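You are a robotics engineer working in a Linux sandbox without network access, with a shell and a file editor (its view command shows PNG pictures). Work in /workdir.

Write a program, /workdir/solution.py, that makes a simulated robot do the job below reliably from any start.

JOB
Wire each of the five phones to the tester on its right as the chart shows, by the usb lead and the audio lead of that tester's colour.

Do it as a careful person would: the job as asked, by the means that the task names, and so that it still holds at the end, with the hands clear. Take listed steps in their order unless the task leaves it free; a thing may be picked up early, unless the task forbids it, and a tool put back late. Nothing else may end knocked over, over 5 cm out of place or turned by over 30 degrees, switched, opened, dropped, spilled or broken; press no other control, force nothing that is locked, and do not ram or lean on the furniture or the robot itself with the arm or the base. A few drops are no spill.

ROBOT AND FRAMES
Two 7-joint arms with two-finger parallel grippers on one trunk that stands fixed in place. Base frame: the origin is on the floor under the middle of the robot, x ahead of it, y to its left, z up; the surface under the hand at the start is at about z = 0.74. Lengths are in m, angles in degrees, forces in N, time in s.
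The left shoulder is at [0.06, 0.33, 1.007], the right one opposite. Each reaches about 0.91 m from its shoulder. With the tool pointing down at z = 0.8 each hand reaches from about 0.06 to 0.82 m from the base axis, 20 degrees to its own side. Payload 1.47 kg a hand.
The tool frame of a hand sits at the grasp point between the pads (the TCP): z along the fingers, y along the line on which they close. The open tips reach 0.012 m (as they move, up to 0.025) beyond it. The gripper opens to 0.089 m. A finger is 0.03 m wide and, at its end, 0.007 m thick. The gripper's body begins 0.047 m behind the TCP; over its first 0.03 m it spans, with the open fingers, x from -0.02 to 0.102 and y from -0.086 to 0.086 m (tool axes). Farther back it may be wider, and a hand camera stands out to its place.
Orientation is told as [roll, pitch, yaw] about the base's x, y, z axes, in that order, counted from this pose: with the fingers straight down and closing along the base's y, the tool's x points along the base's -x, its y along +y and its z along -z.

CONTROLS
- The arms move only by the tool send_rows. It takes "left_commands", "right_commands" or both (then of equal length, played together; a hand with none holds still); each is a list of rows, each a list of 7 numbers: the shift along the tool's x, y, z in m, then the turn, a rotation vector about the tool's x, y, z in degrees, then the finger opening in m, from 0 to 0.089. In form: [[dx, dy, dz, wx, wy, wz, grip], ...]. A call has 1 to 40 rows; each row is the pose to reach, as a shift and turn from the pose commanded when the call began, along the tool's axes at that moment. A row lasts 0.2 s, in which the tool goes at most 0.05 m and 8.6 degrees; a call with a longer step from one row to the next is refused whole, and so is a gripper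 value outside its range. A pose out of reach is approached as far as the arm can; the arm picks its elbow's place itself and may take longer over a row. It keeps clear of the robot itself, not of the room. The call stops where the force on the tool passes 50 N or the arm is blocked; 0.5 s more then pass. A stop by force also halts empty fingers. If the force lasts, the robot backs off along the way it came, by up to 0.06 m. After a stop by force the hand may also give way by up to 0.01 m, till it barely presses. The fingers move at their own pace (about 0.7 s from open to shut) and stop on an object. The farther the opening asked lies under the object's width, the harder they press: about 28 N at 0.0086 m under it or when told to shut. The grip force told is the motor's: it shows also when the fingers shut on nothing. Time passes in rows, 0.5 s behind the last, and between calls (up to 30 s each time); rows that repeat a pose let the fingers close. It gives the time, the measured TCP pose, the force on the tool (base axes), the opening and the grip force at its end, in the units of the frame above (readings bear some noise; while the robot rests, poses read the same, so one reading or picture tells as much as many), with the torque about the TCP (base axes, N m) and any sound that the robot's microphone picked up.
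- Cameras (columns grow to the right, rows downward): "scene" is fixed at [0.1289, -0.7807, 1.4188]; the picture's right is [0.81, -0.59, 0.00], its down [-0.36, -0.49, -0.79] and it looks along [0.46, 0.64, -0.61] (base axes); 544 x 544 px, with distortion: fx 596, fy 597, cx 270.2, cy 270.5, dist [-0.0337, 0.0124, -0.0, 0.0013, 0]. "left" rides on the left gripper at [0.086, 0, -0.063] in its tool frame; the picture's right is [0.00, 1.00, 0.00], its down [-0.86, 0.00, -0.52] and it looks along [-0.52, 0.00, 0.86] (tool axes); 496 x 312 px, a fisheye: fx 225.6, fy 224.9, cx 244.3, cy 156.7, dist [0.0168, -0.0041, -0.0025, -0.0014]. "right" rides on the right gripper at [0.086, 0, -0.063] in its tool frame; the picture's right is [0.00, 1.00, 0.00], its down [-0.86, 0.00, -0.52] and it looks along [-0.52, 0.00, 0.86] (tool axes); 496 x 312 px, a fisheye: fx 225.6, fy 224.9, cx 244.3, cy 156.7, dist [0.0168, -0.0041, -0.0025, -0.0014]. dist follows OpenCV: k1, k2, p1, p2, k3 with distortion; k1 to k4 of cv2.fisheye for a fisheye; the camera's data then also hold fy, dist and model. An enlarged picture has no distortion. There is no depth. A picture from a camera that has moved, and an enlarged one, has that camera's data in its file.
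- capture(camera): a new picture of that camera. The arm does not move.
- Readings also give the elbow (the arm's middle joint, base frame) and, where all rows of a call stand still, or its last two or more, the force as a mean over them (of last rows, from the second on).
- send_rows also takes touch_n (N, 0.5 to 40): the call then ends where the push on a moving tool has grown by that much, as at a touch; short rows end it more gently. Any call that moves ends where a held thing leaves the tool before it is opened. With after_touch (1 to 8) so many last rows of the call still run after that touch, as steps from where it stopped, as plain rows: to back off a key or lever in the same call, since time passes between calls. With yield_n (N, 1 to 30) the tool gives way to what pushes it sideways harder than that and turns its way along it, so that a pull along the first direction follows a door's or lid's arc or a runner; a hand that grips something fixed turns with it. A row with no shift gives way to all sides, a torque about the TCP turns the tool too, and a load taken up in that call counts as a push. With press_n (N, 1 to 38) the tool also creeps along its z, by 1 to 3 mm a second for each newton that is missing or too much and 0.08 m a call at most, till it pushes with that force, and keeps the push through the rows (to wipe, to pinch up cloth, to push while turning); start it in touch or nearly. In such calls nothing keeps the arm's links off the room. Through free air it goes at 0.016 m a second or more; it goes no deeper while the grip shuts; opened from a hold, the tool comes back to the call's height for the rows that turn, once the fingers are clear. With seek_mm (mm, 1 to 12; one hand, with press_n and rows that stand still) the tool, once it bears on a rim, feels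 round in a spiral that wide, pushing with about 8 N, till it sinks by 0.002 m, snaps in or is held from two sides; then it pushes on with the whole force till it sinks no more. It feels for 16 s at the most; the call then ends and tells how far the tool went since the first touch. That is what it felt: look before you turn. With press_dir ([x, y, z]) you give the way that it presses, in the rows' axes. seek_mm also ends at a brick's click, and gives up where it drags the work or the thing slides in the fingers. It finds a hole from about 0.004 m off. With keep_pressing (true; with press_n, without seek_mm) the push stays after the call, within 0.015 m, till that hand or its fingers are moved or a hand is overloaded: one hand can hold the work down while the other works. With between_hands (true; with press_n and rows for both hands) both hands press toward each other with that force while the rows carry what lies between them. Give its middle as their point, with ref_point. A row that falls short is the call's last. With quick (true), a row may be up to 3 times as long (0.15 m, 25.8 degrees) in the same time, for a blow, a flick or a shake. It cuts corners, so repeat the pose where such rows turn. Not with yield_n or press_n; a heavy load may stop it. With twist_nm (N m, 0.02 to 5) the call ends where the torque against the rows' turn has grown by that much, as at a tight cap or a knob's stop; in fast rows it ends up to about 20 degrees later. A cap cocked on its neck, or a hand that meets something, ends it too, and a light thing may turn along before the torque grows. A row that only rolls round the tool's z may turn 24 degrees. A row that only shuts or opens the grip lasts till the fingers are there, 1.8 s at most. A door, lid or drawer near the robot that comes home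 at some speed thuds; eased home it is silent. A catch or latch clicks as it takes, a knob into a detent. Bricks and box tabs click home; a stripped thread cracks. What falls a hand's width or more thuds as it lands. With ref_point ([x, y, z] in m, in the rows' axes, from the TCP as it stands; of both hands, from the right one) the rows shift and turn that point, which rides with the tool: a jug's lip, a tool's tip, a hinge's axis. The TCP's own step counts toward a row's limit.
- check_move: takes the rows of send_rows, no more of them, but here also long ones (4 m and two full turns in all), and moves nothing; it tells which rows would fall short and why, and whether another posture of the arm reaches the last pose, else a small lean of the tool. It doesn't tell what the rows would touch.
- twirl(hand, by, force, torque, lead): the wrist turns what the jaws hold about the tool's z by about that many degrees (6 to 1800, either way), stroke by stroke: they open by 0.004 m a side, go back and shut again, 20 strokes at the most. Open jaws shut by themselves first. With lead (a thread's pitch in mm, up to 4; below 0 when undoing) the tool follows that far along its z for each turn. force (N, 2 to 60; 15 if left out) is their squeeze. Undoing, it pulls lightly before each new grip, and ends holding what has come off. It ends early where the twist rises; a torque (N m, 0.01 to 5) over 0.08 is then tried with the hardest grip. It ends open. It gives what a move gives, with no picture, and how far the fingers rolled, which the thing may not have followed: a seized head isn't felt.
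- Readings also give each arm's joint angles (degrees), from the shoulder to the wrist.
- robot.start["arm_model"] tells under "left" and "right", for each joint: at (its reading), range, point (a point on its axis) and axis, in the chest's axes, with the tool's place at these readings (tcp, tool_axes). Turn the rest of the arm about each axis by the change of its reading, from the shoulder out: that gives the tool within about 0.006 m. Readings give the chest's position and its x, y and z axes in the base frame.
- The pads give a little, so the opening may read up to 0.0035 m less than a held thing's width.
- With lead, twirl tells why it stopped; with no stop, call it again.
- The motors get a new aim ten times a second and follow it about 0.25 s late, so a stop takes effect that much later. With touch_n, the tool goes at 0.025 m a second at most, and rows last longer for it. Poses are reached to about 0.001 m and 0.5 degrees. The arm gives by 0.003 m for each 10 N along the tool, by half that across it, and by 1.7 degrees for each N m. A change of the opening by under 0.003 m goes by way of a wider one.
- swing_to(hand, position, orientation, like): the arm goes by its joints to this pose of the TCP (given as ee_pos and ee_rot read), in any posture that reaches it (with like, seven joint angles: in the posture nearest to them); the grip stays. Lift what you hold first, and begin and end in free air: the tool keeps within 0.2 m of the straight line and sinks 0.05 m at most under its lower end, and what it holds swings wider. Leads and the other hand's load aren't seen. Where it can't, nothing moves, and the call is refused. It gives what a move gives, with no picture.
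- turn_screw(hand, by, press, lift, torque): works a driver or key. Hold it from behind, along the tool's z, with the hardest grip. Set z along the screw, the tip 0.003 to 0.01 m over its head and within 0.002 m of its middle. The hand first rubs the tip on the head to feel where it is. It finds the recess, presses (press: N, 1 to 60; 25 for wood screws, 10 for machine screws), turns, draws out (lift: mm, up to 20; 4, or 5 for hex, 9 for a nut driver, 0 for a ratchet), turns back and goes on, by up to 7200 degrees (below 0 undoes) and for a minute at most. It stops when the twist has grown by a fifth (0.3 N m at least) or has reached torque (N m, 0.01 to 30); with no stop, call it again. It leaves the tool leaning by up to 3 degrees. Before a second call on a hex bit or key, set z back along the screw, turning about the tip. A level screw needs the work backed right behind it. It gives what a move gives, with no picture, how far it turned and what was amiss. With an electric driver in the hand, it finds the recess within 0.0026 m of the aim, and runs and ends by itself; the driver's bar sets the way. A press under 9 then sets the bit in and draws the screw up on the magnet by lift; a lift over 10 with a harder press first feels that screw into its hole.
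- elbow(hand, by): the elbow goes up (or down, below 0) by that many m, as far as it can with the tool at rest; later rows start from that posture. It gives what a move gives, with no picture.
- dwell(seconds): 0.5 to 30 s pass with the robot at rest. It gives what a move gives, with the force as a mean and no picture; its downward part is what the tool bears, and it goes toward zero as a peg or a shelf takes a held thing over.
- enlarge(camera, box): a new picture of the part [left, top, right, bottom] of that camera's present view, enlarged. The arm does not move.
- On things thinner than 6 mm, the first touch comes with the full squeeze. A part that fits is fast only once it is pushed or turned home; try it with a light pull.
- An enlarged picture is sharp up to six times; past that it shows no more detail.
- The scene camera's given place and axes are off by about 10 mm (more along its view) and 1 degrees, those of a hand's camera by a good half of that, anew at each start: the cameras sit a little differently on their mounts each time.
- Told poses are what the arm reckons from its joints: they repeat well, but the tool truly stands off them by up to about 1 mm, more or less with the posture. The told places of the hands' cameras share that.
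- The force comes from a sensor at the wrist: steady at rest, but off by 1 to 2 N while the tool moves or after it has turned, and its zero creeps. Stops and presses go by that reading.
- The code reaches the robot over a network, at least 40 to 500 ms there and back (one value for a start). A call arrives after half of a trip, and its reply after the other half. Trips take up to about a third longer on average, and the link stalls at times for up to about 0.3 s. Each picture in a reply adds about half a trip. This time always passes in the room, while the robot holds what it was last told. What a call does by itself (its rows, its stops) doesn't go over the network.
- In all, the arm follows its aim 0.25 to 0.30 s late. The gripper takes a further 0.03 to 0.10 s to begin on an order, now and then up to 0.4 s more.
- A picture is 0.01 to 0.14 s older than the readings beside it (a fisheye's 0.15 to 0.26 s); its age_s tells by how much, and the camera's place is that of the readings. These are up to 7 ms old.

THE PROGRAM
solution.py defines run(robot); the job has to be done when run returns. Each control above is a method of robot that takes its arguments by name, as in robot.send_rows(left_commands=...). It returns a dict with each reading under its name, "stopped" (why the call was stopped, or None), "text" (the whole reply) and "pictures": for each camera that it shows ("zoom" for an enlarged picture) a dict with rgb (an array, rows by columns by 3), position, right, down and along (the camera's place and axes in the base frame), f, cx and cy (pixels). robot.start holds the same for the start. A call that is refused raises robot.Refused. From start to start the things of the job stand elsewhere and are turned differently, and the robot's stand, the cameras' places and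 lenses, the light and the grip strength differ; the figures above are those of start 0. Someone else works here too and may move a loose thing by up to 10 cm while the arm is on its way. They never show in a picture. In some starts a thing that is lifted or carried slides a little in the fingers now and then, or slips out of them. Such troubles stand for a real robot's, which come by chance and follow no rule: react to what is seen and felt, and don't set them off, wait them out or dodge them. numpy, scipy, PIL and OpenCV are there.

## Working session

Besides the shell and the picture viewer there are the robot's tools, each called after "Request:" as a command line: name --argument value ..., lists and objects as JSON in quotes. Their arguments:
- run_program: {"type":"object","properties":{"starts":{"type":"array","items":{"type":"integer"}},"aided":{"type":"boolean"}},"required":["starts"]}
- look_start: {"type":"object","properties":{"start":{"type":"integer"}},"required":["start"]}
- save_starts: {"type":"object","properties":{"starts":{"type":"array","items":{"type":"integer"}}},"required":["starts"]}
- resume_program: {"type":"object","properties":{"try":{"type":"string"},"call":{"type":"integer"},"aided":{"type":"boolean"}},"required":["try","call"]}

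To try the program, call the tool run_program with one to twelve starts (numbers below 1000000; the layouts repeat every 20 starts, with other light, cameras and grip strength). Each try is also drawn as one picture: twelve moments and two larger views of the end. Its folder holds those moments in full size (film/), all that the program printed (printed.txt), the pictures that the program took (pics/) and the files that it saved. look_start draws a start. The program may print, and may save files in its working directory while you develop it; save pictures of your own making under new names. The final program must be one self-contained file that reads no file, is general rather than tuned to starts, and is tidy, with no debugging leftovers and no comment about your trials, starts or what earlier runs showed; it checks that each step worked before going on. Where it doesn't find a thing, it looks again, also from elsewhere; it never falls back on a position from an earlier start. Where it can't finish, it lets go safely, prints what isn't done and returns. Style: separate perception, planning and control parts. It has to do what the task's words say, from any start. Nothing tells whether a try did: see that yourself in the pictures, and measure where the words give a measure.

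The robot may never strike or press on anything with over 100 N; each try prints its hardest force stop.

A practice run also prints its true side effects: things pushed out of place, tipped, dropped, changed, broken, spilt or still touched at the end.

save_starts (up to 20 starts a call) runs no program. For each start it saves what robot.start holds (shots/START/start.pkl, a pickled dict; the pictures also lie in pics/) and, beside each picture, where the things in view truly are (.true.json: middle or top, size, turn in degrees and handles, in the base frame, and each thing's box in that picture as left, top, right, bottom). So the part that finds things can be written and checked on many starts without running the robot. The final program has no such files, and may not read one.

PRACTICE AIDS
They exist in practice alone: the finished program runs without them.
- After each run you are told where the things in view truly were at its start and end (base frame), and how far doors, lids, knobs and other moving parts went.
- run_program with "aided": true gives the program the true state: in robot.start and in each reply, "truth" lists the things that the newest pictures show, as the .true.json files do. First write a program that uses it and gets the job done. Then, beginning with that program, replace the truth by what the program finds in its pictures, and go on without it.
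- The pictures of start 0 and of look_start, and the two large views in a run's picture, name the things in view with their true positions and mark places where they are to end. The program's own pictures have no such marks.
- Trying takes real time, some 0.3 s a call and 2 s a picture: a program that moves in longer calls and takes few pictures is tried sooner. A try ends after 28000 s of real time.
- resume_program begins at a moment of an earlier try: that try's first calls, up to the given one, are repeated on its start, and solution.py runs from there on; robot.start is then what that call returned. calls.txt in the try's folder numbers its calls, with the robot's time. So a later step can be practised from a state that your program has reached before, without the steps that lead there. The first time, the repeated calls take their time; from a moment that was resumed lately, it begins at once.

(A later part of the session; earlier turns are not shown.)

```bash
cd /workdir; cat src/50_control.py
```

```text
# ======================================================================================
# Control: hands
# ======================================================================================

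ROW_TIME, ROWS_PER_CALL = 0.2, 40
MAX_STEP, MAX_TURN = 0.045, 8 * DEG
SWING_ROWS = 4              # a hanging lead swings to and fro in about that many rows
HOVER_HEIGHT = 0.075        # at which the finger tips clear the rack

# Joint angles with the elbow out, which leave the wrist room to turn either way; the second
# set gives the same shape with the shoulder turned round.
POSTURES = [[-75, 48, 112, 110, -36, 95, -135], [105, -48, -68, 110, -36, 95, -135]]
ELBOW_HEIGHTS = (1.16, 1.25)


class Setback(Exception):
    """A step did not work. The hands let go, and the table is looked at afresh."""


def tool_frame(pose):
    """The TCP and the tool's axes for a pose (x, y, z, roll, pitch, yaw) of the finger tips."""
    axes = turn(*pose[3:]) @ TOOL_DOWN
    return pose[:3] - FINGER_REACH * axes[:, 2], axes


def raised(pose, height):
    return np.array([*pose[:2], height, *pose[3:]])


def advanced(pose, distance):
    return np.array([pose[0] + distance, *pose[1:]])


def along_legs(waypoints, speed, smoothing=2, rest=0):
    """Poses, one for each row, along straight legs; smoothed over some rows, with some at rest after them."""
    waypoints = np.array(waypoints)
    legs = np.diff(waypoints, axis=0)
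    turns = np.linalg.norm(legs[:, 3:], axis=1)
    lengths = np.linalg.norm(legs[:, :3], axis=1) + FINGER_REACH * turns
    marks = np.append(0, np.cumsum(np.maximum(lengths / min(speed * ROW_TIME, MAX_STEP), turns / MAX_TURN) + 1e-6))
    count = int(np.ceil(marks[-1]))
    progress = np.arange(2 - smoothing, count + smoothing + rest) / count * marks[-1]
    return np.stack([np.convolve(np.interp(progress, marks, column), np.ones(smoothing) / smoothing, "valid")
                     for column in waypoints.T], axis=1)


class Hand:
    """One arm with its gripper and camera. Poses are those of the middle of the finger tips."""

    def __init__(self, body, side):
        self.body, self.side, self.sign = body, side, SIDES[side]
        self.frame, self.mount_error = Frame(NOMINAL_TABLE_Z * UP), np.zeros(6)
        self.pose = self.measured_pose()
        self.opening = min(self.width, WIDE_OPEN)
        self.first_view = self.view_of(body.readings["pictures"][side])
        self.first_tool = tool_frame(self.pose)

    def reading(self, name):
        return self.body.readings[f"{self.side}_{name}"]

    @property
    def width(self):
        return self.reading("grip_width")

    def use_frame(self, frame, mount_error):
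        self.frame, self.mount_error = frame, mount_error
        self.pose = self.measured_pose()

    def measured_pose(self):
        angles = np.radians(self.reading("ee_rot"))
        angles[2] = own_yaw(self.side, angles[2] - self.frame.yaw)
        return np.append(self.frame.from_base(self.reading("ee_pos")) - FINGER_REACH * turn(*angles) @ UP, angles)

    def is_at(self, pose, slack=1):
        gap = self.measured_pose() - pose
        return np.linalg.norm(gap[:3]) < slack * 3 * MM and np.linalg.norm(wrap(gap[3:])) < slack * 1.5 * DEG

    def rows(self, poses):
        origin, axes = tool_frame(self.pose)
        rows = []
        for tcp, new_axes in map(tool_frame, poses):
            twist = Rotation.from_matrix(axes.T @ new_axes).as_rotvec(degrees=True)
            rows.append([*((tcp - origin) @ axes).tolist(), *twist.tolist(), float(self.opening)])
        return rows

    def go(self, *waypoints, speed=0.2, smoothing=2, rest=0, **options):
        """Moves through the waypoints; tells whether it got there."""
        return self.body.play({self: along_legs([self.pose, *waypoints], speed, smoothing, rest)}, **options)

    def grip(self, opening, *waypoints, speed=0.12):
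        """Sets the fingers, then moves on through the waypoints, if any; gives the opening reached."""
        self.opening = min(opening, WIDE_OPEN)
        path = along_legs([self.pose, *waypoints], speed) if waypoints else [self.pose]
        self.body.play({self: np.array([self.pose, *path])})
        return self.width

    def way_to(self, pose):
        """Waypoints to a pose, led in by a rise clear of the rack if the hand is low."""
        return [raised(self.pose, HOVER_HEIGHT), pose] if self.pose[2] < 0.055 else [pose]

    def catch_up(self, pose):
        """Gets the hand to a pose that it may have fallen short of; a lower elbow gives the wrist more room."""
        for attempt in range(3):
            self.pose = self.measured_pose()
            if self.is_at(pose):
                break
            if attempt:
                self.body.call("elbow", hand=self.side, by=-0.03)
            self.go(*self.way_to(pose), rest=2)
        self.pose = self.measured_pose()
        return self.is_at(pose)

    def mend_posture(self):
        """Swings the arm into its working posture if it is in another one. The hand must be high up."""
        angles = self.reading("joint angles")
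        if angles[1] > 0 > angles[6] and ELBOW_HEIGHTS[0] < self.reading("elbow")[2] < ELBOW_HEIGHTS[1]:
            return
        for posture in POSTURES:
            try:
                self.body.call("swing_to", hand=self.side, position=list(self.reading("ee_pos")),
                               orientation=list(self.reading("ee_rot")), like=posture)
                break
            except Setback as e:
                log('swing refused', e)  #DBG
                continue
        log('swung', self.side, angles, self.reading("joint angles"), self.reading("elbow"), self.body.readings['time'], self.body.readings['stopped'])  #DBG
        self.pose = self.measured_pose()

    def view_of(self, picture):
        return View(picture, self.frame, self.mount_error)

    def look(self):
        return self.view_of(self.body.robot.capture(camera=self.side)["pictures"][self.side])

    def look_at(self, points):
        """An enlarged view that holds these points, as far as the camera sees them."""
        tcp, axes = tool_frame(self.measured_pose())
        first_tcp, first_axes = self.first_tool
        pixels = self.first_view.project(first_tcp + (np.reshape(points, (-1, 3)) - tcp) @ axes @ first_axes.T)
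        size = np.array(self.first_view.rgb.shape[1::-1])
        low = np.clip(pixels.min(axis=0), 0, size - 30)
        high = np.clip(pixels.max(axis=0), low + 30, size)
        box = [int(value) for value in (*low, *high)]
        return self.view_of(self.body.robot.enlarge(camera=self.side, box=box)["pictures"]["zoom"])


class Body:
    """The link to the robot, with its newest readings."""

    def __init__(self, robot):
        self.robot, self.readings = robot, robot.start
        self.hands = {side: Hand(self, side) for side in SIDES}

    def call(self, control, **arguments):
        try:
            self.readings = getattr(self.robot, control)(**arguments)
        except self.robot.Refused as refusal:
            raise Setback(f"a move was refused: {refusal}") from refusal

    def heard(self, sound):
        return sound in str(self.readings.get("heard"))

    def play(self, paths, **options):
        """Plays paths of poses for one hand or both; tells whether they ran to their ends."""
        length = max(map(len, paths.values()))
        turns_far = any(np.ptp(path[:, 5]) > 160 * DEG for path in paths.values())
        for indices in np.array_split(np.arange(length), np.ceil(length / (20 if turns_far else ROWS_PER_CALL))):
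            parts = {hand: path[np.minimum(indices, len(path) - 1)] for hand, path in paths.items()}
            self.call("send_rows", **{f"{hand.side}_commands": hand.rows(part) for hand, part in parts.items()}, **options)
            arrived = not self.readings["stopped"] and all(hand.is_at(part[-1], slack=3) for hand, part in parts.items())
            for hand, part in parts.items():
                hand.pose = part[-1] if arrived else hand.measured_pose()
                log('   ', hand.side[0], '%.1f' % self.readings['time'], len(part), mm(part[-1]), 'err', mm(hand.measured_pose() - part[-1]), 'F', np.round(hand.reading('contact_force'), 1), 'w %.1f' % (hand.width * 1000), np.round(hand.reading('joint angles')).astype(int), 'e%.2f' % hand.reading('elbow')[2], (self.readings['stopped'] or '')[:110], self.readings.get('heard', ''), '' if arrived or self.readings['stopped'] else 'SHORT ' + self.readings['text'][:300].replace('\n', ' '))  #DBG
            if not arrived:
                return False
        return True

    def travel(self, goals):
        """Takes empty hands through free air to their poses, and lets them come to rest.
        Gives the hands that got there."""
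        self.play({hand: along_legs([hand.pose, *hand.way_to(goal)], speed=0.22, rest=2) for hand, goal in goals.items()})
        return [hand for hand, goal in goals.items() if hand.catch_up(goal)]
```

```bash
cd /workdir; cat src/60_skills.py; cat dev/tail.py dev/main1.py dev/mk.sh
```

```text
# ======================================================================================
# Control: the steps of the job
# ======================================================================================

TOUCH_FORCE, PUSH_FORCE = 4, 16
CARRY_HEIGHT = 0.046        # of the finger tips that carry a plug
STAND_OFF = 0.045           # from a held plug's body to the face, where both are looked at
DEEPEST_SAG = 0.014         # of a cable that lies beyond the table's edge
CABLE_WIDTHS = (0.8 * MM, 4 * MM)
ROUNDS = 90

# For the pictures in which the rack is sought: ahead and aside of the robot, height, and pitch in degrees.
SEARCH_POSES = [(0.44, 0.25, 0.29, -10), (0.36, 0.16, 0.33, -20), (0.48, 0.32, 0.30, -10)]
# For the pictures that calibrate a hand's camera: station, distance, height, then yaw, pitch and roll in degrees.
CALIBRATION_POSES = [(1, 0.17, 0.17, 0, -10, 0), (1, 0.07, 0.07, -15, -5, 0), (1, 0.07, 0.07, 45, -5, 0),
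                     (1, 0.07, 0.07, 0, -10, 18), (1, 0.07, 0.07, 0, -10, -18), (1, 0.07, 0.07, 0, -32, 0),
                     (2, 0.07, 0.06, 0, 0, 0), (1, 0.07, 0.06, 0, 0, 0)]
# For the pictures of the table: the left hand's place, height and pitch in degrees, and how far aside it looks.
SURVEY_POSES = [(-0.14 + 0.24j, 0.28, 15, (0.12, 0.37)), (-0.17 + 0.29j, 0.30, 10, (0.15, 0.46)),
                (-0.10 + 0.20j, 0.30, 20, (0.10, 0.40))]


class Worker:
    """Carries out the steps that the planner picks, and checks each of them."""

    def __init__(self, robot):
        self.body = Body(robot)
        self.hands = list(self.body.hands.values())
        self.planner = None

    # ---- Getting one's bearings

    def set_up(self):
        """Finds the rack and calibrates the hands' cameras on its sockets, from one place or another."""
        views = []
        for ahead, aside, height, pitch in SEARCH_POSES:
            for hand in self.hands:
                hand.use_frame(Frame(NOMINAL_TABLE_Z * UP), np.zeros(6))
                hand.opening = WIDE_OPEN
            self.rise({hand: pose_at(complex(ahead, hand.sign * aside), height, pitch=pitch * DEG) for hand in self.hands})
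            views += [hand.look() for hand in self.hands]
            found = find_rack(views) or find_rack(views[-2:])
            log('rack', found)  #DBG
            if found and self.calibrate_on(*found):
                return
        raise Setback("the rack of stations is not to be seen")

    def calibrate_on(self, rack, colours):
        sockets, shots = sockets_of(colours), []
        for hand in self.hands:
            hand.use_frame(rack, hand.mount_error)
        for station, distance, height, *angles in CALIBRATION_POSES:
            yaw, pitch, roll = np.radians(angles)
            middles = {hand: 1j * hand.sign * station * STATION_PITCH for hand in self.hands}
            self.body.travel({hand: pose_at(middle - distance * heading(hand.sign * yaw), height,
                                            hand.sign * yaw, pitch, hand.sign * roll) for hand, middle in middles.items()})
            shots += [(hand.side, hand.look_at(above(middle + np.array([-0.075j, 0.075j]), SOCKET_HEIGHT)).picture,
                       [socket for socket in sockets if abs(socket.left - middle.imag) < 0.07])
                      for hand, middle in middles.items()]
        fitted = calibrate(rack, shots)
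        log('cal', fitted and [(f.origin, round(f.yaw / DEG, 2), e) for f, e in fitted.values()])  #DBG
        save('cal', (rack, shots, fitted))  #DBG
        if fitted:
            self.planner = Planner(sockets, fitted["left"][0])
            for hand in self.hands:
                hand.use_frame(*fitted[hand.side])
        return bool(fitted)

    # ---- Looking and getting about

    def rise(self, goals):
        """Takes the hands to poses high over the table, where the arms can be put in order."""
        for hand in self.hands:
            if hand.pose[2] > 0.24:
                hand.mend_posture()
        self.body.travel(goals)

    def approach(self, hand, goal):
        """Brings one empty hand to its work while the other gets out of its way."""
        other, = (other for other in self.hands if other is not hand)
        goals = {hand: goal}
        if other.sign * (other.pose[1] - goal[1]) < 0.4 or other.pose[2] < 0.2:
            aside = other.frame.from_base([0.42, other.sign * 0.42, 0])
            goals[other] = pose_at(under(aside), 0.3, yaw=other.sign * 20 * DEG)
        if hand not in self.body.travel(goals):
            raise Setback("the hand did not get to its place")

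    def survey(self, variant):
        """Looks at the whole table from above, with both hands."""
        place, height, pitch, asides = SURVEY_POSES[variant % len(SURVEY_POSES)]
        for hand in self.hands:
            hand.opening = WIDE_OPEN if hand.pose[2] > 0.055 else hand.opening
        self.body.travel({hand: pose_at(complex(place.real, hand.sign * place.imag), height, pitch=pitch * DEG)
                          for hand in self.hands})
        views = [hand.look_at(above(lattice([-0.37, 0], [hand.sign * aside]), 0)) for hand in self.hands for aside in asides]
        for hand in self.hands:
            if hand.pose[2] > 0.24:
                hand.mend_posture()
        half_width = max(asides) + 0.19
        save('survey', (views, set(self.planner.seated), half_width))  #DBG
        return Table(views, Grid(complex(-0.41, -half_width), complex(-0.004, half_width), 0.8 * MM))

    def look_closely(self, hand, place, yaw, pitch=0.0, height=BODY_HEIGHT / 2):
        """Hovers over a place with open fingers and looks at what lies there."""
        hand.opening = 0.06
        self.approach(hand, pose_at(place, HOVER_HEIGHT, yaw, pitch))
        view = hand.look_at(above(place + lattice([-0.05, 0.045], [-0.045, 0.045]) * heading(yaw), 0))
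        low, high = place - 0.06 - 0.06j, place + 0.06 + 0.06j
        save('close', (view, low, high, height, set(self.planner.seated)))  #DBG
        return Table([view], Grid(low, complex(min(high.real, -0.004), high.imag), 0.4 * MM), height)

    def check_seats(self):
        """Looks at each station from above; a plug that looks wrong from two sides no longer counts as seated."""
        for colour in dict.fromkeys(socket.colour for socket in self.planner.sockets):
            doubtful = [socket for socket in self.planner.seated if socket.colour == colour]
            for offset in (-0.02, -0.04 + 0.03j):
                if doubtful:
                    middle = 1j * np.mean([socket.left for socket in doubtful])
                    hand = self.body.hands[nearer_side(self.planner.frame, middle)]
                    self.approach(hand, pose_at(middle + offset, 0.13))
                    view = hand.look_at(above(middle + lattice([-0.04], [-0.08, 0.08]), SOCKET_HEIGHT))
                    save('seat', (view, doubtful))  #DBG
                    doubtful = [socket for socket in doubtful if not looks_seated(view, socket)]
            self.planner.seated -= set(doubtful)

    # ---- Taking and letting go

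    def take(self, hand, grasp, pitch=0.0, depth=4 * MM):
        """Goes down round a thing till the fingers feel the table, and shuts them; gives its width."""
        on_table = FINGER_HALF_WIDTH * np.sin(abs(pitch))
        near, low, lowest = (pose_at(grasp.place, on_table + height, grasp.yaw, pitch) for height in (0.02, 0.006, -depth))
        hand.opening = grasp.opening
        path = np.vstack([along_legs([hand.pose, raised(near, 0.05), near], speed=0.08), along_legs([near, low], speed=0.04)])
        if self.body.play({hand: path}):
            hand.go(lowest, speed=0.01, smoothing=1, touch_n=TOUCH_FORCE)
        if hand.measured_pose()[2] > on_table + 4 * MM:
            raise Setback("the fingers met something on the way down")
        return hand.grip(0.0)

    def let_go(self):
        """Lowers to the table what a hand still holds, opens the fingers and raises the hands."""
        for hand in self.hands:
            if hand.opening == 0:
                if hand.width > CABLE_WIDTHS[0] and hand.pose[2] > 0.01:
                    clear = advanced(hand.pose, min(0, -0.075 - hand.pose[0]))
                    hand.go(clear, raised(clear, 5 * MM), speed=0.06)
                hand.grip(hand.width + 6 * MM, raised(hand.pose, max(hand.pose[2], HOVER_HEIGHT)))
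            elif hand.pose[2] < 0.055:
                hand.go(raised(hand.pose, HOVER_HEIGHT))

    # ---- Laying a lead afresh

    def relay(self, step):
        hand, grasp = self.body.hands[step.side], step.grasp
        table = self.look_closely(hand, grasp.place, grasp.yaw, height=CABLE_RADIUS)
        shift = find_cable_again(table, step.lead.colour, step.piece)
        log('relay', step.lead.key, len(step.lead.sockets), 'hang %.0f' % (step.hang * 1e3), 'grasp', cmm(grasp.place), round(grasp.yaw / DEG), 'last', round(step.last_yaw / DEG), 'open %.1f' % (grasp.opening * 1000), 'shift', shift is not None and cmm(shift), 'landing', cmm(step.landing))  #DBG
        if shift is None:
            raise Setback("the lead is no longer where it was")
        start = grasp.place + shift
        if not CABLE_WIDTHS[0] < self.take(hand, replace(grasp, place=start), depth=DEEPEST_SAG) < CABLE_WIDTHS[1]:
            raise Setback("the fingers did not get just one cable")
        if not (hand.go(*step.way_up(start), speed=0.16, smoothing=SWING_ROWS) and hand.width > CABLE_WIDTHS[0]
                and hand.go(*step.way_down(), speed=0.12, smoothing=SWING_ROWS)):
            raise Setback("the lead slipped")
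        hand.grip(0.012, raised(hand.pose, HOVER_HEIGHT))

    # ---- Plugging in

    def plug_in(self, step):
        hand = self.body.hands[step.side]
        for plug, socket in step.pairs:
            reach = self.take_plug(hand, plug, socket)
            self.push_home(hand, socket, self.aim(hand, socket, reach))
            self.planner.note_seated(socket)
            hand.grip(hand.width + 5 * MM, raised(hand.pose, HOVER_HEIGHT))

    def take_plug(self, hand, plug, socket):
        """Finds the plug again and takes it; gives the way from the finger tips to the front of its body."""
        pitch = lean_to_reach(hand.side, hand.frame, [plug.middle, 1j * socket.left - GRASP_BACK]) or 0.0
        yaw = wrist_yaw(hand.side, self.planner.frame, plug)
        table = self.look_closely(hand, plug.at(plug.length / 2 - GRASP_BACK), yaw, pitch)
        alike = [seen for seen in table.plugs(plug.colour) if seen.unlikeness(socket.kind) < 3]
        log('close', socket, 'was', cmm(plug.middle), round(plug.yaw / DEG), [(cmm(p.middle), round(p.yaw / DEG), '%.1fx%.1f m%.2f' % (p.length * 1e3, p.width * 1e3, p.misfit)) for p in table.plugs(plug.colour)])  #DBG
        if not alike:
            raise Setback("the plug is no longer where it was")
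        plug = min(alike, key=lambda seen: abs(seen.middle - plug.middle) / 0.01 + seen.unlikeness(socket.kind))
        grasp, yaw = plug_grasp(plug, Room(table, self.planner.seated, [plug])), wrist_yaw(hand.side, hand.frame, plug)
        if grasp is None or yaw is None:
            raise Setback("the plug cannot be taken as it lies")
        width = self.take(hand, Grasp(grasp.place, yaw, grasp.opening + plug.length * abs(wrap(yaw - plug.yaw))), pitch)
        if abs(width - BODY_HEIGHT) < 1.1 * MM:
            self.tip_over(hand, self.planner.records[socket.key].steps)
            raise Setback("the plug lay on its side")
        if abs(width - PLUGS[socket.kind].width) > 1.1 * MM:
            raise Setback("the fingers did not get the plug")
        tips = hand.measured_pose()
        return np.array([((plug.front - under(tips)) / heading(plug.yaw)).real, 0, BODY_HEIGHT / 2 - tips[2]])

    def tip_over(self, hand, attempt):
        """Lets a plug that is held on its side down aslant, so that it comes to lie flat."""
        place = complex(min(hand.pose[0], -0.085), hand.pose[1])
        aslant = pose_at(place, 0.032, hand.sign * 5 * DEG, roll=(-1) ** attempt * 40 * DEG)
        if hand.go(raised(hand.pose, CARRY_HEIGHT), raised(aslant, CARRY_HEIGHT), aslant, speed=0.1):
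            hand.grip(0.025, pose_at(place, HOVER_HEIGHT))

    def aim(self, hand, socket, reach):
        """Carries a plug before its socket and looks at both; gives the pose at which it will be home."""
        home = np.append(socket.point - reach, [0, hand.pose[4], 0])
        ready = advanced(home, -STAND_OFF)
        if not hand.go(raised(hand.pose, CARRY_HEIGHT), raised(ready, CARRY_HEIGHT), ready, speed=0.1, rest=2):
            raise Setback("the plug slipped")
        hand.pose = hand.measured_pose()
        front = hand.pose[:3] + reach
        middle = under(front) - PLUGS[socket.kind].length / 2
        view = hand.look_at([*above(middle + lattice([-0.024], [-0.015, 0.015]), front[2]), socket.point + 0.012 * UP])
        held, mouth = plug_near(view, socket, front), find_socket(view, socket, 4 * MM)
        save('held', (view, held, socket, front))  #DBG
        log('held', socket, 'reach', mm(reach), 'plug', cmm(held.middle - middle), 'yaw %.1f %.1fx%.1f m%.2f' % (held.yaw / DEG, held.length * 1e3, held.width * 1e3, held.misfit), 'mouth', mouth is not None and mm(mouth - socket.point))  #DBG
        if abs(held.middle - middle) > 4 * MM or held.misfit > 0.5:
            raise Setback("the plug has slid in the fingers")
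        if mouth is not None:
            home[1] += mouth[1] - socket.left - (held.middle - middle).imag
        return home

    def push_home(self, hand, socket, home):
        """Pushes the plug in till it snaps; if it bears on the rim instead, feels round for the mouth."""
        before = advanced(home, -PLUGS[socket.kind].pin_length - 5 * MM)
        path = np.vstack([along_legs([hand.pose, before], 0.025, smoothing=1),
                          along_legs([before, advanced(home, 7 * MM)], 0.01, smoothing=1)])
        self.body.play({hand: path}, touch_n=PUSH_FORCE)
        log('push', self.body.heard("snap"), mm(hand.measured_pose() - home))  #DBG
        if not self.body.heard("snap") and hand.measured_pose()[0] < home[0] - 3 * MM and hand.width > 8 * MM:
            ahead = tool_frame(hand.pose)[1][0]
            self.body.play({hand: hand.pose[None]}, press_n=PUSH_FORCE, seek_mm=4, press_dir=ahead.tolist())
            hand.pose = hand.measured_pose()
            log('seek', self.body.heard("snap"), mm(hand.measured_pose() - home), self.body.readings['text'][:300].replace('\n', ' '))  #DBG
        if not self.body.heard("snap"):
            raise Setback("the plug did not go in")
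        hand.go(hand.measured_pose(), smoothing=1)

    # ---- The whole job

    def attempt(self, step):
        """Carries out a step; tells whether it worked."""
        try:
            self.relay(step) if isinstance(step, Relay) else self.plug_in(step)
        except Setback as setback:
            log('SETBACK', step.lead.key, setback)  #DBG
            self.let_go()
            return False
        return True

    def work(self):
        self.set_up()
        vain_looks = 0
        for _ in range(ROUNDS):
            step = self.planner.next_step(self.survey(vain_looks))
            if step:
                worked = self.attempt(step)
                self.planner.note(step, worked)
            vain_looks = 0 if step else vain_looks + 1
            if not self.planner.open_sockets or vain_looks == len(SURVEY_POSES):
                seated = len(self.planner.seated)
                self.check_seats()
                if len(self.planner.seated) == seated:
                    break

    def withdraw(self):
        self.let_go()
        self.body.travel({hand: pose_at(under(hand.frame.from_base([0.42, hand.sign * 0.28, 0])), 0.3, hand.sign * 10 * DEG)
                          for hand in self.hands})


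def run(robot):
    worker = Worker(robot)
    for part in (worker.work, worker.withdraw):
        try:
            part()
        except (Setback, robot.Refused) as trouble:
            print(f"Broke off: {trouble}.")
    if worker.planner is None:
        print("Not done: no lead is plugged in.")
    else:
        print("\n".join(f"Not done: {socket}." for socket in worker.planner.open_sockets) or "All plugs are seated.")
import pickle as _pk, time as _tm, collections as _co
_n=_co.Counter(); _t0=_tm.time()
np.set_printoptions(suppress=True,precision=4,linewidth=250)
def log(*a):
    with open('log.txt','a') as f: print(*a,file=f)
def save(name,x):
    def plain(o):
        if isinstance(o,View): return dict(_='View',picture=o.picture,position=o.position,axes=o.axes)
        if isinstance(o,(Plug,Socket,Frame)): return dict(_=type(o).__name__,**o.__dict__)
        if isinstance(o,(list,tuple,set)): return [plain(i) for i in o]
        if isinstance(o,dict) and 'rgb' not in o: return {k:plain(v) for k,v in o.items()}
        return o
    _n[name]+=1; _pk.dump(plain(x),open('%s%02d.pkl'%(name,_n[name]),'wb')); log('saved',name,_n[name],'wall %.0f'%(_tm.time()-_t0))
def mm(p):
    p=np.array(p,float); return '['+' '.join(['%.1f'%(v*1000) for v in p[:3]]+['%.1f'%(v/DEG) for v in p[3:]])+']'
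def cmm(c): return '(%.1f,%.1f)'%(c.real*1000,c.imag*1000)
import os
_run=run
def run(robot):
    try: _run(robot)
    finally:
        L=open('log.txt').read().split('\n')
        print('wall %.0f cpu %.0f'%(_tm.time()-_t0,_tm.process_time()),'relays',sum(l.startswith('relay') for l in L),'seeks',sum(l.startswith('seek') for l in L),[l[8:] for l in L if l.startswith('SETBACK')])
#!/bin/bash
cd /workdir && cat src/*.py dev/tail.py dev/${1:-main1}.py > solution.py && python3 -c "import ast;ast.parse(open('solution.py').read())" && (python3 -m pyflakes solution.py 2>/dev/null || true)
```

```bash
cd /workdir; cat dev/ld.py dev/an.py dev/hl.sh dev/sv.py dev/sh.py; ls runs/011_start1 | head -30; ls runs/011_start1 | wc -l; df -h . | tail -1; nproc
```

```text
import glob,json,cv2,numpy as np,sys,types
def src(parts=None):
    fs=sorted(glob.glob('/workdir/src/*.py'))
    return ''.join(open(f).read() for f in fs)
m=types.ModuleType('sol'); sys.modules['sol']=m; open('/workdir/tmp/sol_cur.py','w').write(src()); exec(compile(src(),'/workdir/tmp/sol_cur.py','exec'),m.__dict__)
globals().update({k:v for k,v in m.__dict__.items() if not k.startswith('__')})
def load(f):
    d=json.load(open(f[:-4]+'.json')); d={k:(np.array(v) if isinstance(v,list) else v) for k,v in d.items()}
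    d['rgb']=cv2.imread(f)[:,:,::-1].copy(); return d
np.set_printoptions(suppress=True,precision=4,linewidth=200)
def truth(st,cam='left'):
    out={}
    for cam in('left','right','scene'):
        for x in json.load(open(f'shots/{st}/pics/000_{cam}.true.json'))['things']: out[(x['name'],tuple(x['centre']))]=x
    return list(out.values())
import pickle
def unplain(o):
    if isinstance(o,dict) and '_' in o:
        d=dict(o); t=d.pop('_')
        if t=='View':
            v=View.__new__(View); v.__dict__.update(d); v.rgb=d['picture']['rgb']; return v
        return m.__dict__[t](**d)
    if isinstance(o,list): return [unplain(i) for i in o]
    if isinstance(o,dict) and 'rgb' not in o: return {k:unplain(v) for k,v in o.items()}
    return o
def lp(f): return unplain(pickle.load(open(f,'rb')))
def mm(p):
    p=np.array(p,float); return '['+' '.join(['%.1f'%(v*1000) for v in p[:3]]+['%.1f'%(v/DEG) for v in p[3:]])+']'
def cmm(c): return '(%.1f,%.1f)'%(c.real*1000,c.imag*1000)
m.log=print; m.save=lambda *a:None; m.mm=mm; m.cmm=cmm
# compact story of a run: one token per step
import sys,re
for run in sys.argv[1:]:
    out=[]; last=''
    for l in open(f'/workdir/runs/{run}/log.txt'):
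        l=l.strip()
        if l.startswith('saved'):
            p=l.split(); last=p[1][0]+p[2]
            if p[1]=='survey': out.append('\n s'+p[2]+':')
        elif l.startswith('relay'):
            m=re.match(r"relay \('(\w+)', '(\w+)'\) (\d) hang (\d+).*landing (\S+)",l); out.append(f'R{m[3]} {m[1][0]}{m[2][0]} {last} h{m[4]} {m[5]}')
        elif l.startswith('close'):
            m=re.match(r"close (\w+) (\w+) lead into the (\w+)",l); out.append(f'P {m[1][0]}{m[2][0]}{m[3][0]} {last}')
        elif l.startswith('held'):
            m=re.search(r"plug (\S+) yaw (\S+) (\S+)x",l); out.append(f'{last}{m[1]}L{m[3]}')
        elif l.startswith('push') or l.startswith('seek'):
            p=l.split(); out.append('ok' if p[1]=='True' and p[0]=='push' else f'{p[0].upper()}-{p[1]}{p[2]}]')
        elif l.startswith('SETBACK'): out.append('!!'+l.split(') ')[1][4:])
    print('==',run,' '.join(out))
#!/bin/bash
# high-level log with picture numbers
awk '/^saved/{last=$2 sprintf("%02d",$3); if($2=="survey") printf "[s%d] ",$3; next} /^    |^offers|^leads|^swung|^seat|^rack/{next} {if($1=="close"||$1=="relay"||$1=="held") print last, $0; else print $0}' /workdir/runs/$1/log.txt | sed 's/ lead into the / /; s/time: .*//' | cut -c1-${2:-200}
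# usage: sv.py run n1 n2 ...  : top-down true-colour mosaics of surveys
import sys; sys.path.insert(0,'dev')
from ld import *
def mosaic(views,hw=0.56,cell=0.0014,u0=-0.36,u1=0.02):
    g=Grid(complex(u0,-hw),complex(u1,hw),cell); out=np.zeros((*g.shape,3),np.uint8); near=np.full(g.shape,9.)
    for v in views:
        P=above(g.places,0.002); im=np.moveaxis(v.sample(P,[cv2.GaussianBlur(v.rgb,(0,0),0.5)[...,i].copy() for i in range(3)]),0,-1)
        d=np.abs(g.places.imag-v.position[1])+1e-3*np.abs(g.places.imag-under(v.position+0.35*v.axes[:,2]).imag); b=v.shows(P)&(d<near); out[b]=im[b]; near[b]=d[b]
    return out[::-1,::-1].copy()
if __name__=='__main__':
    ims=[]; run=None
    for n in sys.argv[1:]:
        if 'start' in n: run=n; continue
        d=lp(f'runs/{run}/survey{int(n):02d}.pkl'); im=mosaic(d[0]); cv2.putText(im,run[9:]+':s'+n,(4,im.shape[0]-6),0,0.5,(255,0,255),1); ims.append(np.pad(im,((0,3),(0,3),(0,0))))
    while len(ims)%2: ims.append(ims[0]*0)
    cv2.imwrite('tmp/a.png',np.vstack([np.hstack(ims[i:i+2]) for i in range(0,len(ims),2)])[:,:,::-1])
# usage: sh.py run name1 name2 ... [--cols n] [--size s]
import sys; sys.path.insert(0,'dev')
from ld import *
a=sys.argv[1:]; cols=4; size=380
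if '--cols' in a: i=a.index('--cols'); cols=int(a[i+1]); del a[i:i+2]
if '--size' in a: i=a.index('--size'); size=int(a[i+1]); del a[i:i+2]
run=a[0]; ims=[]
for n in a[1:]:
    if 'start' in n: run=n; continue
    d=lp(f'runs/{run}/{n}.pkl'); v=d[0]
    for x in (v if isinstance(v,list) else [v]):
        im=x.rgb; s=size/max(im.shape[:2]); im=cv2.resize(im,None,fx=s,fy=s,interpolation=cv2.INTER_AREA)
        im=np.pad(im,((0,size+2-im.shape[0]),(0,size+2-im.shape[1]),(0,0)))
        cv2.putText(im,run[9:]+':'+n,(4,14),0,0.45,(255,0,255),1); ims.append(im)
while len(ims)%cols: ims.append(ims[0]*0)
cv2.imwrite('tmp/a.png',np.vstack([np.hstack(ims[i:i+cols]) for i in range(0,len(ims),cols)])[:,:,::-1])
cal01.pkl
calls.txt
close01.pkl
close02.pkl
close03.pkl
close04.pkl
close05.pkl
close06.pkl
close07.pkl
close08.pkl
close09.pkl
close10.pkl
close11.pkl
close12.pkl
close13.pkl
close14.pkl
close15.pkl
close16.pkl
close17.pkl
close18.pkl
close19.pkl
close20.pkl
close21.pkl
close22.pkl
close23.pkl
close24.pkl
close25.pkl
close26.pkl
close27.pkl
close28.pkl
218
/dev/vda        252G  4.2G   77G   6% /
2
```

View /workdir/start0/pics/000_scene.png

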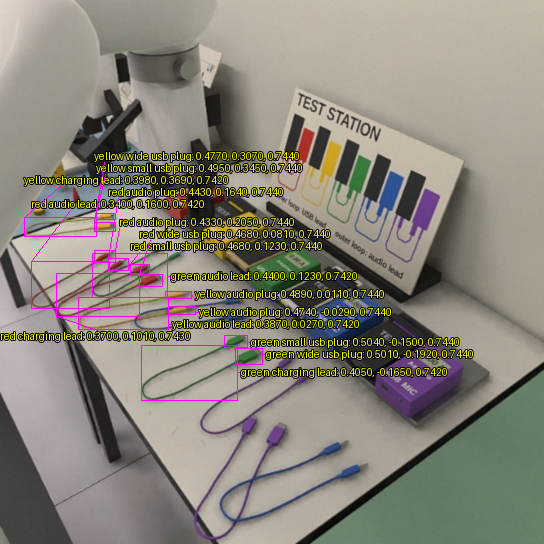

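```bash
cd /workdir; python3 dev/an.py 011_start11 011_start16 | cut -c1-170 | head -120
```

```text
== 011_start11 
 s1: R2 pu c1 h175 (-55.0,-241.1) 
 s2: R2 ru c2 h175 (-95.0,390.9) 
 s3: P rut c3 h1(1.2,0.1)L27.3 ok P rup c4 h2(-0.7,-0.0)L23.9 ok 
 s4: R2 ra c5 h175 (-85.0,283.0) 
 s5: P rap c6 h3(1.5,-0.5)L21.4 PUSH-False[-12.7] SEEK-False[-5.5] !!plug did not go in 
 s6: P rap c7 h4(1.3,-0.4)L22.0 PUSH-False[-4.5] SEEK-False[-4.2] !!plug did not go in 
 s7: R2 yu c8 h171 (-105.0,145.9) !!fingers met something on the way down 
 s8: R2 gu c9 h175 (-55.0,65.9) 
 s9: R2 bu c10 h175 (-60.0,-110.1) 
 s10: P but c11 h5(-0.1,1.4)L28.6 ok P bup c12 h6(0.8,1.2)L24.5 ok 
 s11: R2 ba c13 h175 (-70.0,-113.0) 
 s12: P bat c14 !!plug cannot be taken as it lies 
 s13: P bat c15 !!plug cannot be taken as it lies 
 s14: R2 pu c16 h183 (-60.0,-313.1) 
 s15: P put c17 h7(0.0,1.0)L28.7 ok P pup c18 !!plug cannot be taken as it lies 
 s16: R1 pu c19 h74 (-60.0,-289.1) 
 s17: P pup c20 h8(-0.2,1.3)L23.5 ok 
 s18: R2 pa c21 h179 (-85.0,-277.0) 
 s19: P pat c22 h9(0.7,0.9)L22.7 ok P pap c23 h10(1.0,1.4)L22.9 ok 
 s20: R2 ba c24 h175 (-85.0,-191.0) 
 s21: R2 ba c25 h175 (-90.0,-110.0) 
 s22: P bap c26 h11(0.9,1.1)L23.1 ok 
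 s23: P bat c27 h12(2.2,1.2)L23.4 ok 
 s24: R2 gu c28 h179 (-120.0,-60.1) 
 s25: R2 gu c29 h175 (-55.0,-21.1) 
 s26: P gut c30 h13(0.2,1.0)L28.4 ok 
 s27: R1 gu c31 h62 (-80.0,-54.1) 
 s28: R1 gu c32 h74 (-55.0,-57.1) !!lead is no longer where it was 
 s29: R2 ya c33 h175 (-60.0,95.0) 
 s30: R2 ga c34 h179 (-80.0,54.0) 
 s31: P yap c35 h14(0.2,-0.2)L23.4 ok P yat c36 h15(0.6,-0.4)L23.5 ok 
 s32: R2 ra c37 h179 (-80.0,361.0) 
 s33: P rat c38 h16(1.4,-0.5)L22.6 ok P rap c39 h17(-0.6,-0.4)L23.2 ok 
 s34: R2 yu c40 h187 (-90.0,196.9) !!fingers met something on the way down 
 s35: R2 yu c41 h191 (-90.0,196.9) !!fingers met something on the way down 
 s36: R1 gu c42 h90 (-70.0,47.9) !!lead is no longer where it was 
 s37: R2 ga c43 h175 (-120.0,39.0) 
 s38: R1 gu c44 h110 (-60.0,20.9) !!lead is no longer where it was 
 s39: R2 yu c45 h203 (-95.0,196.9) 
 s40: P gat c46 h18(0.6,1.0)L22.8 ok P gap c47 h19(-0.3,1.3)L22.4 ok 
 s41: R2 yu c48 h167 (-95.0,109.9) !!lead is no longer where it was 
 s42: R2 yu c49 h183 (-100.0,109.9) 
 s43: R2 yu c50 h171 (-80.0,196.9) 
 s44: P yut c51 h20(-0.1,-0.0)L28.6 ok 
 s45: P yup c52 h21(5.4,-1.2)L12.7 !!plug has slid in the fingers 
 s46: R1 yu c53 h134 (-60.0,163.9) 
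 s47: R1 yu c54 h150 (-80.0,151.9) !!lead is no longer where it was 
 s48: R1 yu c55 h74 (-95.0,142.9) !!lead is no longer where it was 
 s49: R1 gu c56 h118 (-70.0,17.9) !!fingers did not get just one cable 
 s50: R1 yu c57 h94 (-95.0,142.9) !!lead is no longer where it was 
 s51: R1 gu c58 h66 (-70.0,17.9) !!lead slipped 
 s52: R1 gu c59 h74 (-100.0,-51.1) 
 s53: R1 yu c60 h114 (-80.0,151.9) !!lead is no longer where it was 
 s54: R1 yu c61 h82 (-95.0,142.9) !!lead is no longer where it was 
 s55: R1 yu c62 h142 (-95.0,142.9) !!lead is no longer where it was 
 s56: R1 gu c63 h46 (-50.0,20.9) !!lead is no longer where it was 
 s57: R1 gu c64 h62 (-50.0,20.9) !!lead is no longer where it was 
 s58: R1 gu c65 h94 (-50.0,20.9) !!lead is no longer where it was 
 s59: R1 gu c66 h74 (-50.0,20.9) !!lead is no longer where it was 
 s60: R1 gu c67 h122 (-95.0,29.9) !!lead is no longer where it was 
 s61: 
 s62: 
 s63:
== 011_start16 
 s1: R2 pu c1 h171 (-60.0,-331.1) !!fingers met something on the way down 
 s2: R2 ru c2 h175 (-55.0,273.9) 
 s3: R2 yu c3 h183 (-55.0,223.9) 
 s4: R2 ru c4 h175 (-60.0,363.9) 
 s5: P rut c5 h1(0.9,-0.6)L28.9 ok P rup c6 h2(-0.7,-0.0)L24.0 ok 
 s6: R2 ra c7 h175 (-80.0,361.0) 
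 s7: P yut c8 h3(0.1,-0.0)L28.9 ok P yup c9 h4(0.3,-0.2)L24.6 ok 
 s8: P rat c10 h5(-0.1,-0.6)L23.0 ok P rap c11 h6(-0.1,-0.3)L23.2 ok 
 s9: R2 pu c12 h191 (-60.0,-334.1) !!fingers met something on the way down 
 s10: R2 ya c13 h183 (-105.0,200.0) 
 s11: R2 gu c14 h175 (-110.0,-9.1) 
 s12: R2 bu c15 h199 (-60.0,-140.1) 
 s13: R2 gu c16 h175 (-60.0,8.9) 
 s14: P gut c17 h7(-0.3,-0.5)L28.4 ok P gup c18 h8(0.1,-0.4)L24.0 ok 
 s15: P but c19 h9(0.5,-0.6)L28.6 ok P bup c20 !!plug cannot be taken as it lies 
 s16: R1 bu c21 h74 (-80.0,-152.1) 
 s17: P bup c22 h10(1.4,-0.5)L23.2 ok 
 s18: R2 ba c23 h175 (-75.0,-113.0) !!fingers met something on the way down 
 s19: R2 pa c24 h179 (-60.0,-304.0) 
 s20: P pat c25 h11(0.9,-0.3)L21.5 PUSH-False[-11.0] SEEK-False[-3.7] !!plug did not go in 
 s21: P pat c26 h12(0.5,-0.5)L23.2 ok P pap c27 h13(0.7,0.3)L23.2 ok 
 s22: R2 ba c28 h191 (-85.0,-191.0) !!fingers met something on the way down 
 s23: R2 ya c29 h179 (-85.0,200.0) 
 s24: R2 ga c30 h179 (-105.0,-39.0) 
 s25: P yat c31 h14(1.3,-0.4)L23.4 ok P yap c32 h15(1.2,-0.2)L23.6 ok 
 s26: R2 ga c33 h175 (-90.0,-39.0) 
 s27: P gap c34 h16(0.7,-0.1)L22.9 ok P gat c35 h17(0.2,-0.4)L23.0 ok 
 s28: R2 pu c36 h191 (-80.0,-271.1) !!fingers met something on the way down 
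 s29: R2 ba c37 h191 (-85.0,-191.0) 
 s30: R2 ba c38 h175 (-95.0,-113.0) 
 s31: P bat c39 h18(0.8,0.2)L23.0 ok P bap c40 h19(1.8,-0.6)L23.5 ok 
 s32: R2 pu c41 h207 (-100.0,-280.1) !!fingers met something on the way down 
 s33: R2 pu c42 h211 (-100.0,-280.1) !!lead slipped 
 s34: R2 pu c43 h163 (-100.0,-280.1) !!lead is no longer where it was 
 s35: R2 pu c44 h179 (-90.0,-367.1) 
 s36: R2 pu c45 h167 (-100.0,-280.1) 
 s37: R2 pu c46 h167 (-80.0,-277.1) 
 s38: P put c47 h20(0.3,-0.6)L28.7 ok P pup c48 !!fingers did not get the plug 
 s39: P pup c49 !!plug is no longer where it was 
 s40: R1 pu c50 h74 (-60.0,-310.1) !!lead is no longer where it was 
 s41: R1 pu c51 h94 (-60.0,-310.1) 
 s42: R1 pu c52 h142 (-85.0,-316.1) 
 s43: R1 pu c53 h94 (-60.0,-289.1) !!lead slipped 
 s44: R1 pu c54 h62 (-75.0,-298.1) !!lead is no longer where it was 
 s45: 
 s46: 
 s47: 
 s48: 
 s49: 
 s50: 
 s51: 
 s52: 
 s53: 
 s54: 
 s55: 
```

```bash
cd /workdir; python3 dev/sv.py 011_start11 1 011_start16 1 011_start1 1 011_start3 1 011_start7 1 011_start12 1
```

```text
(no output)
```

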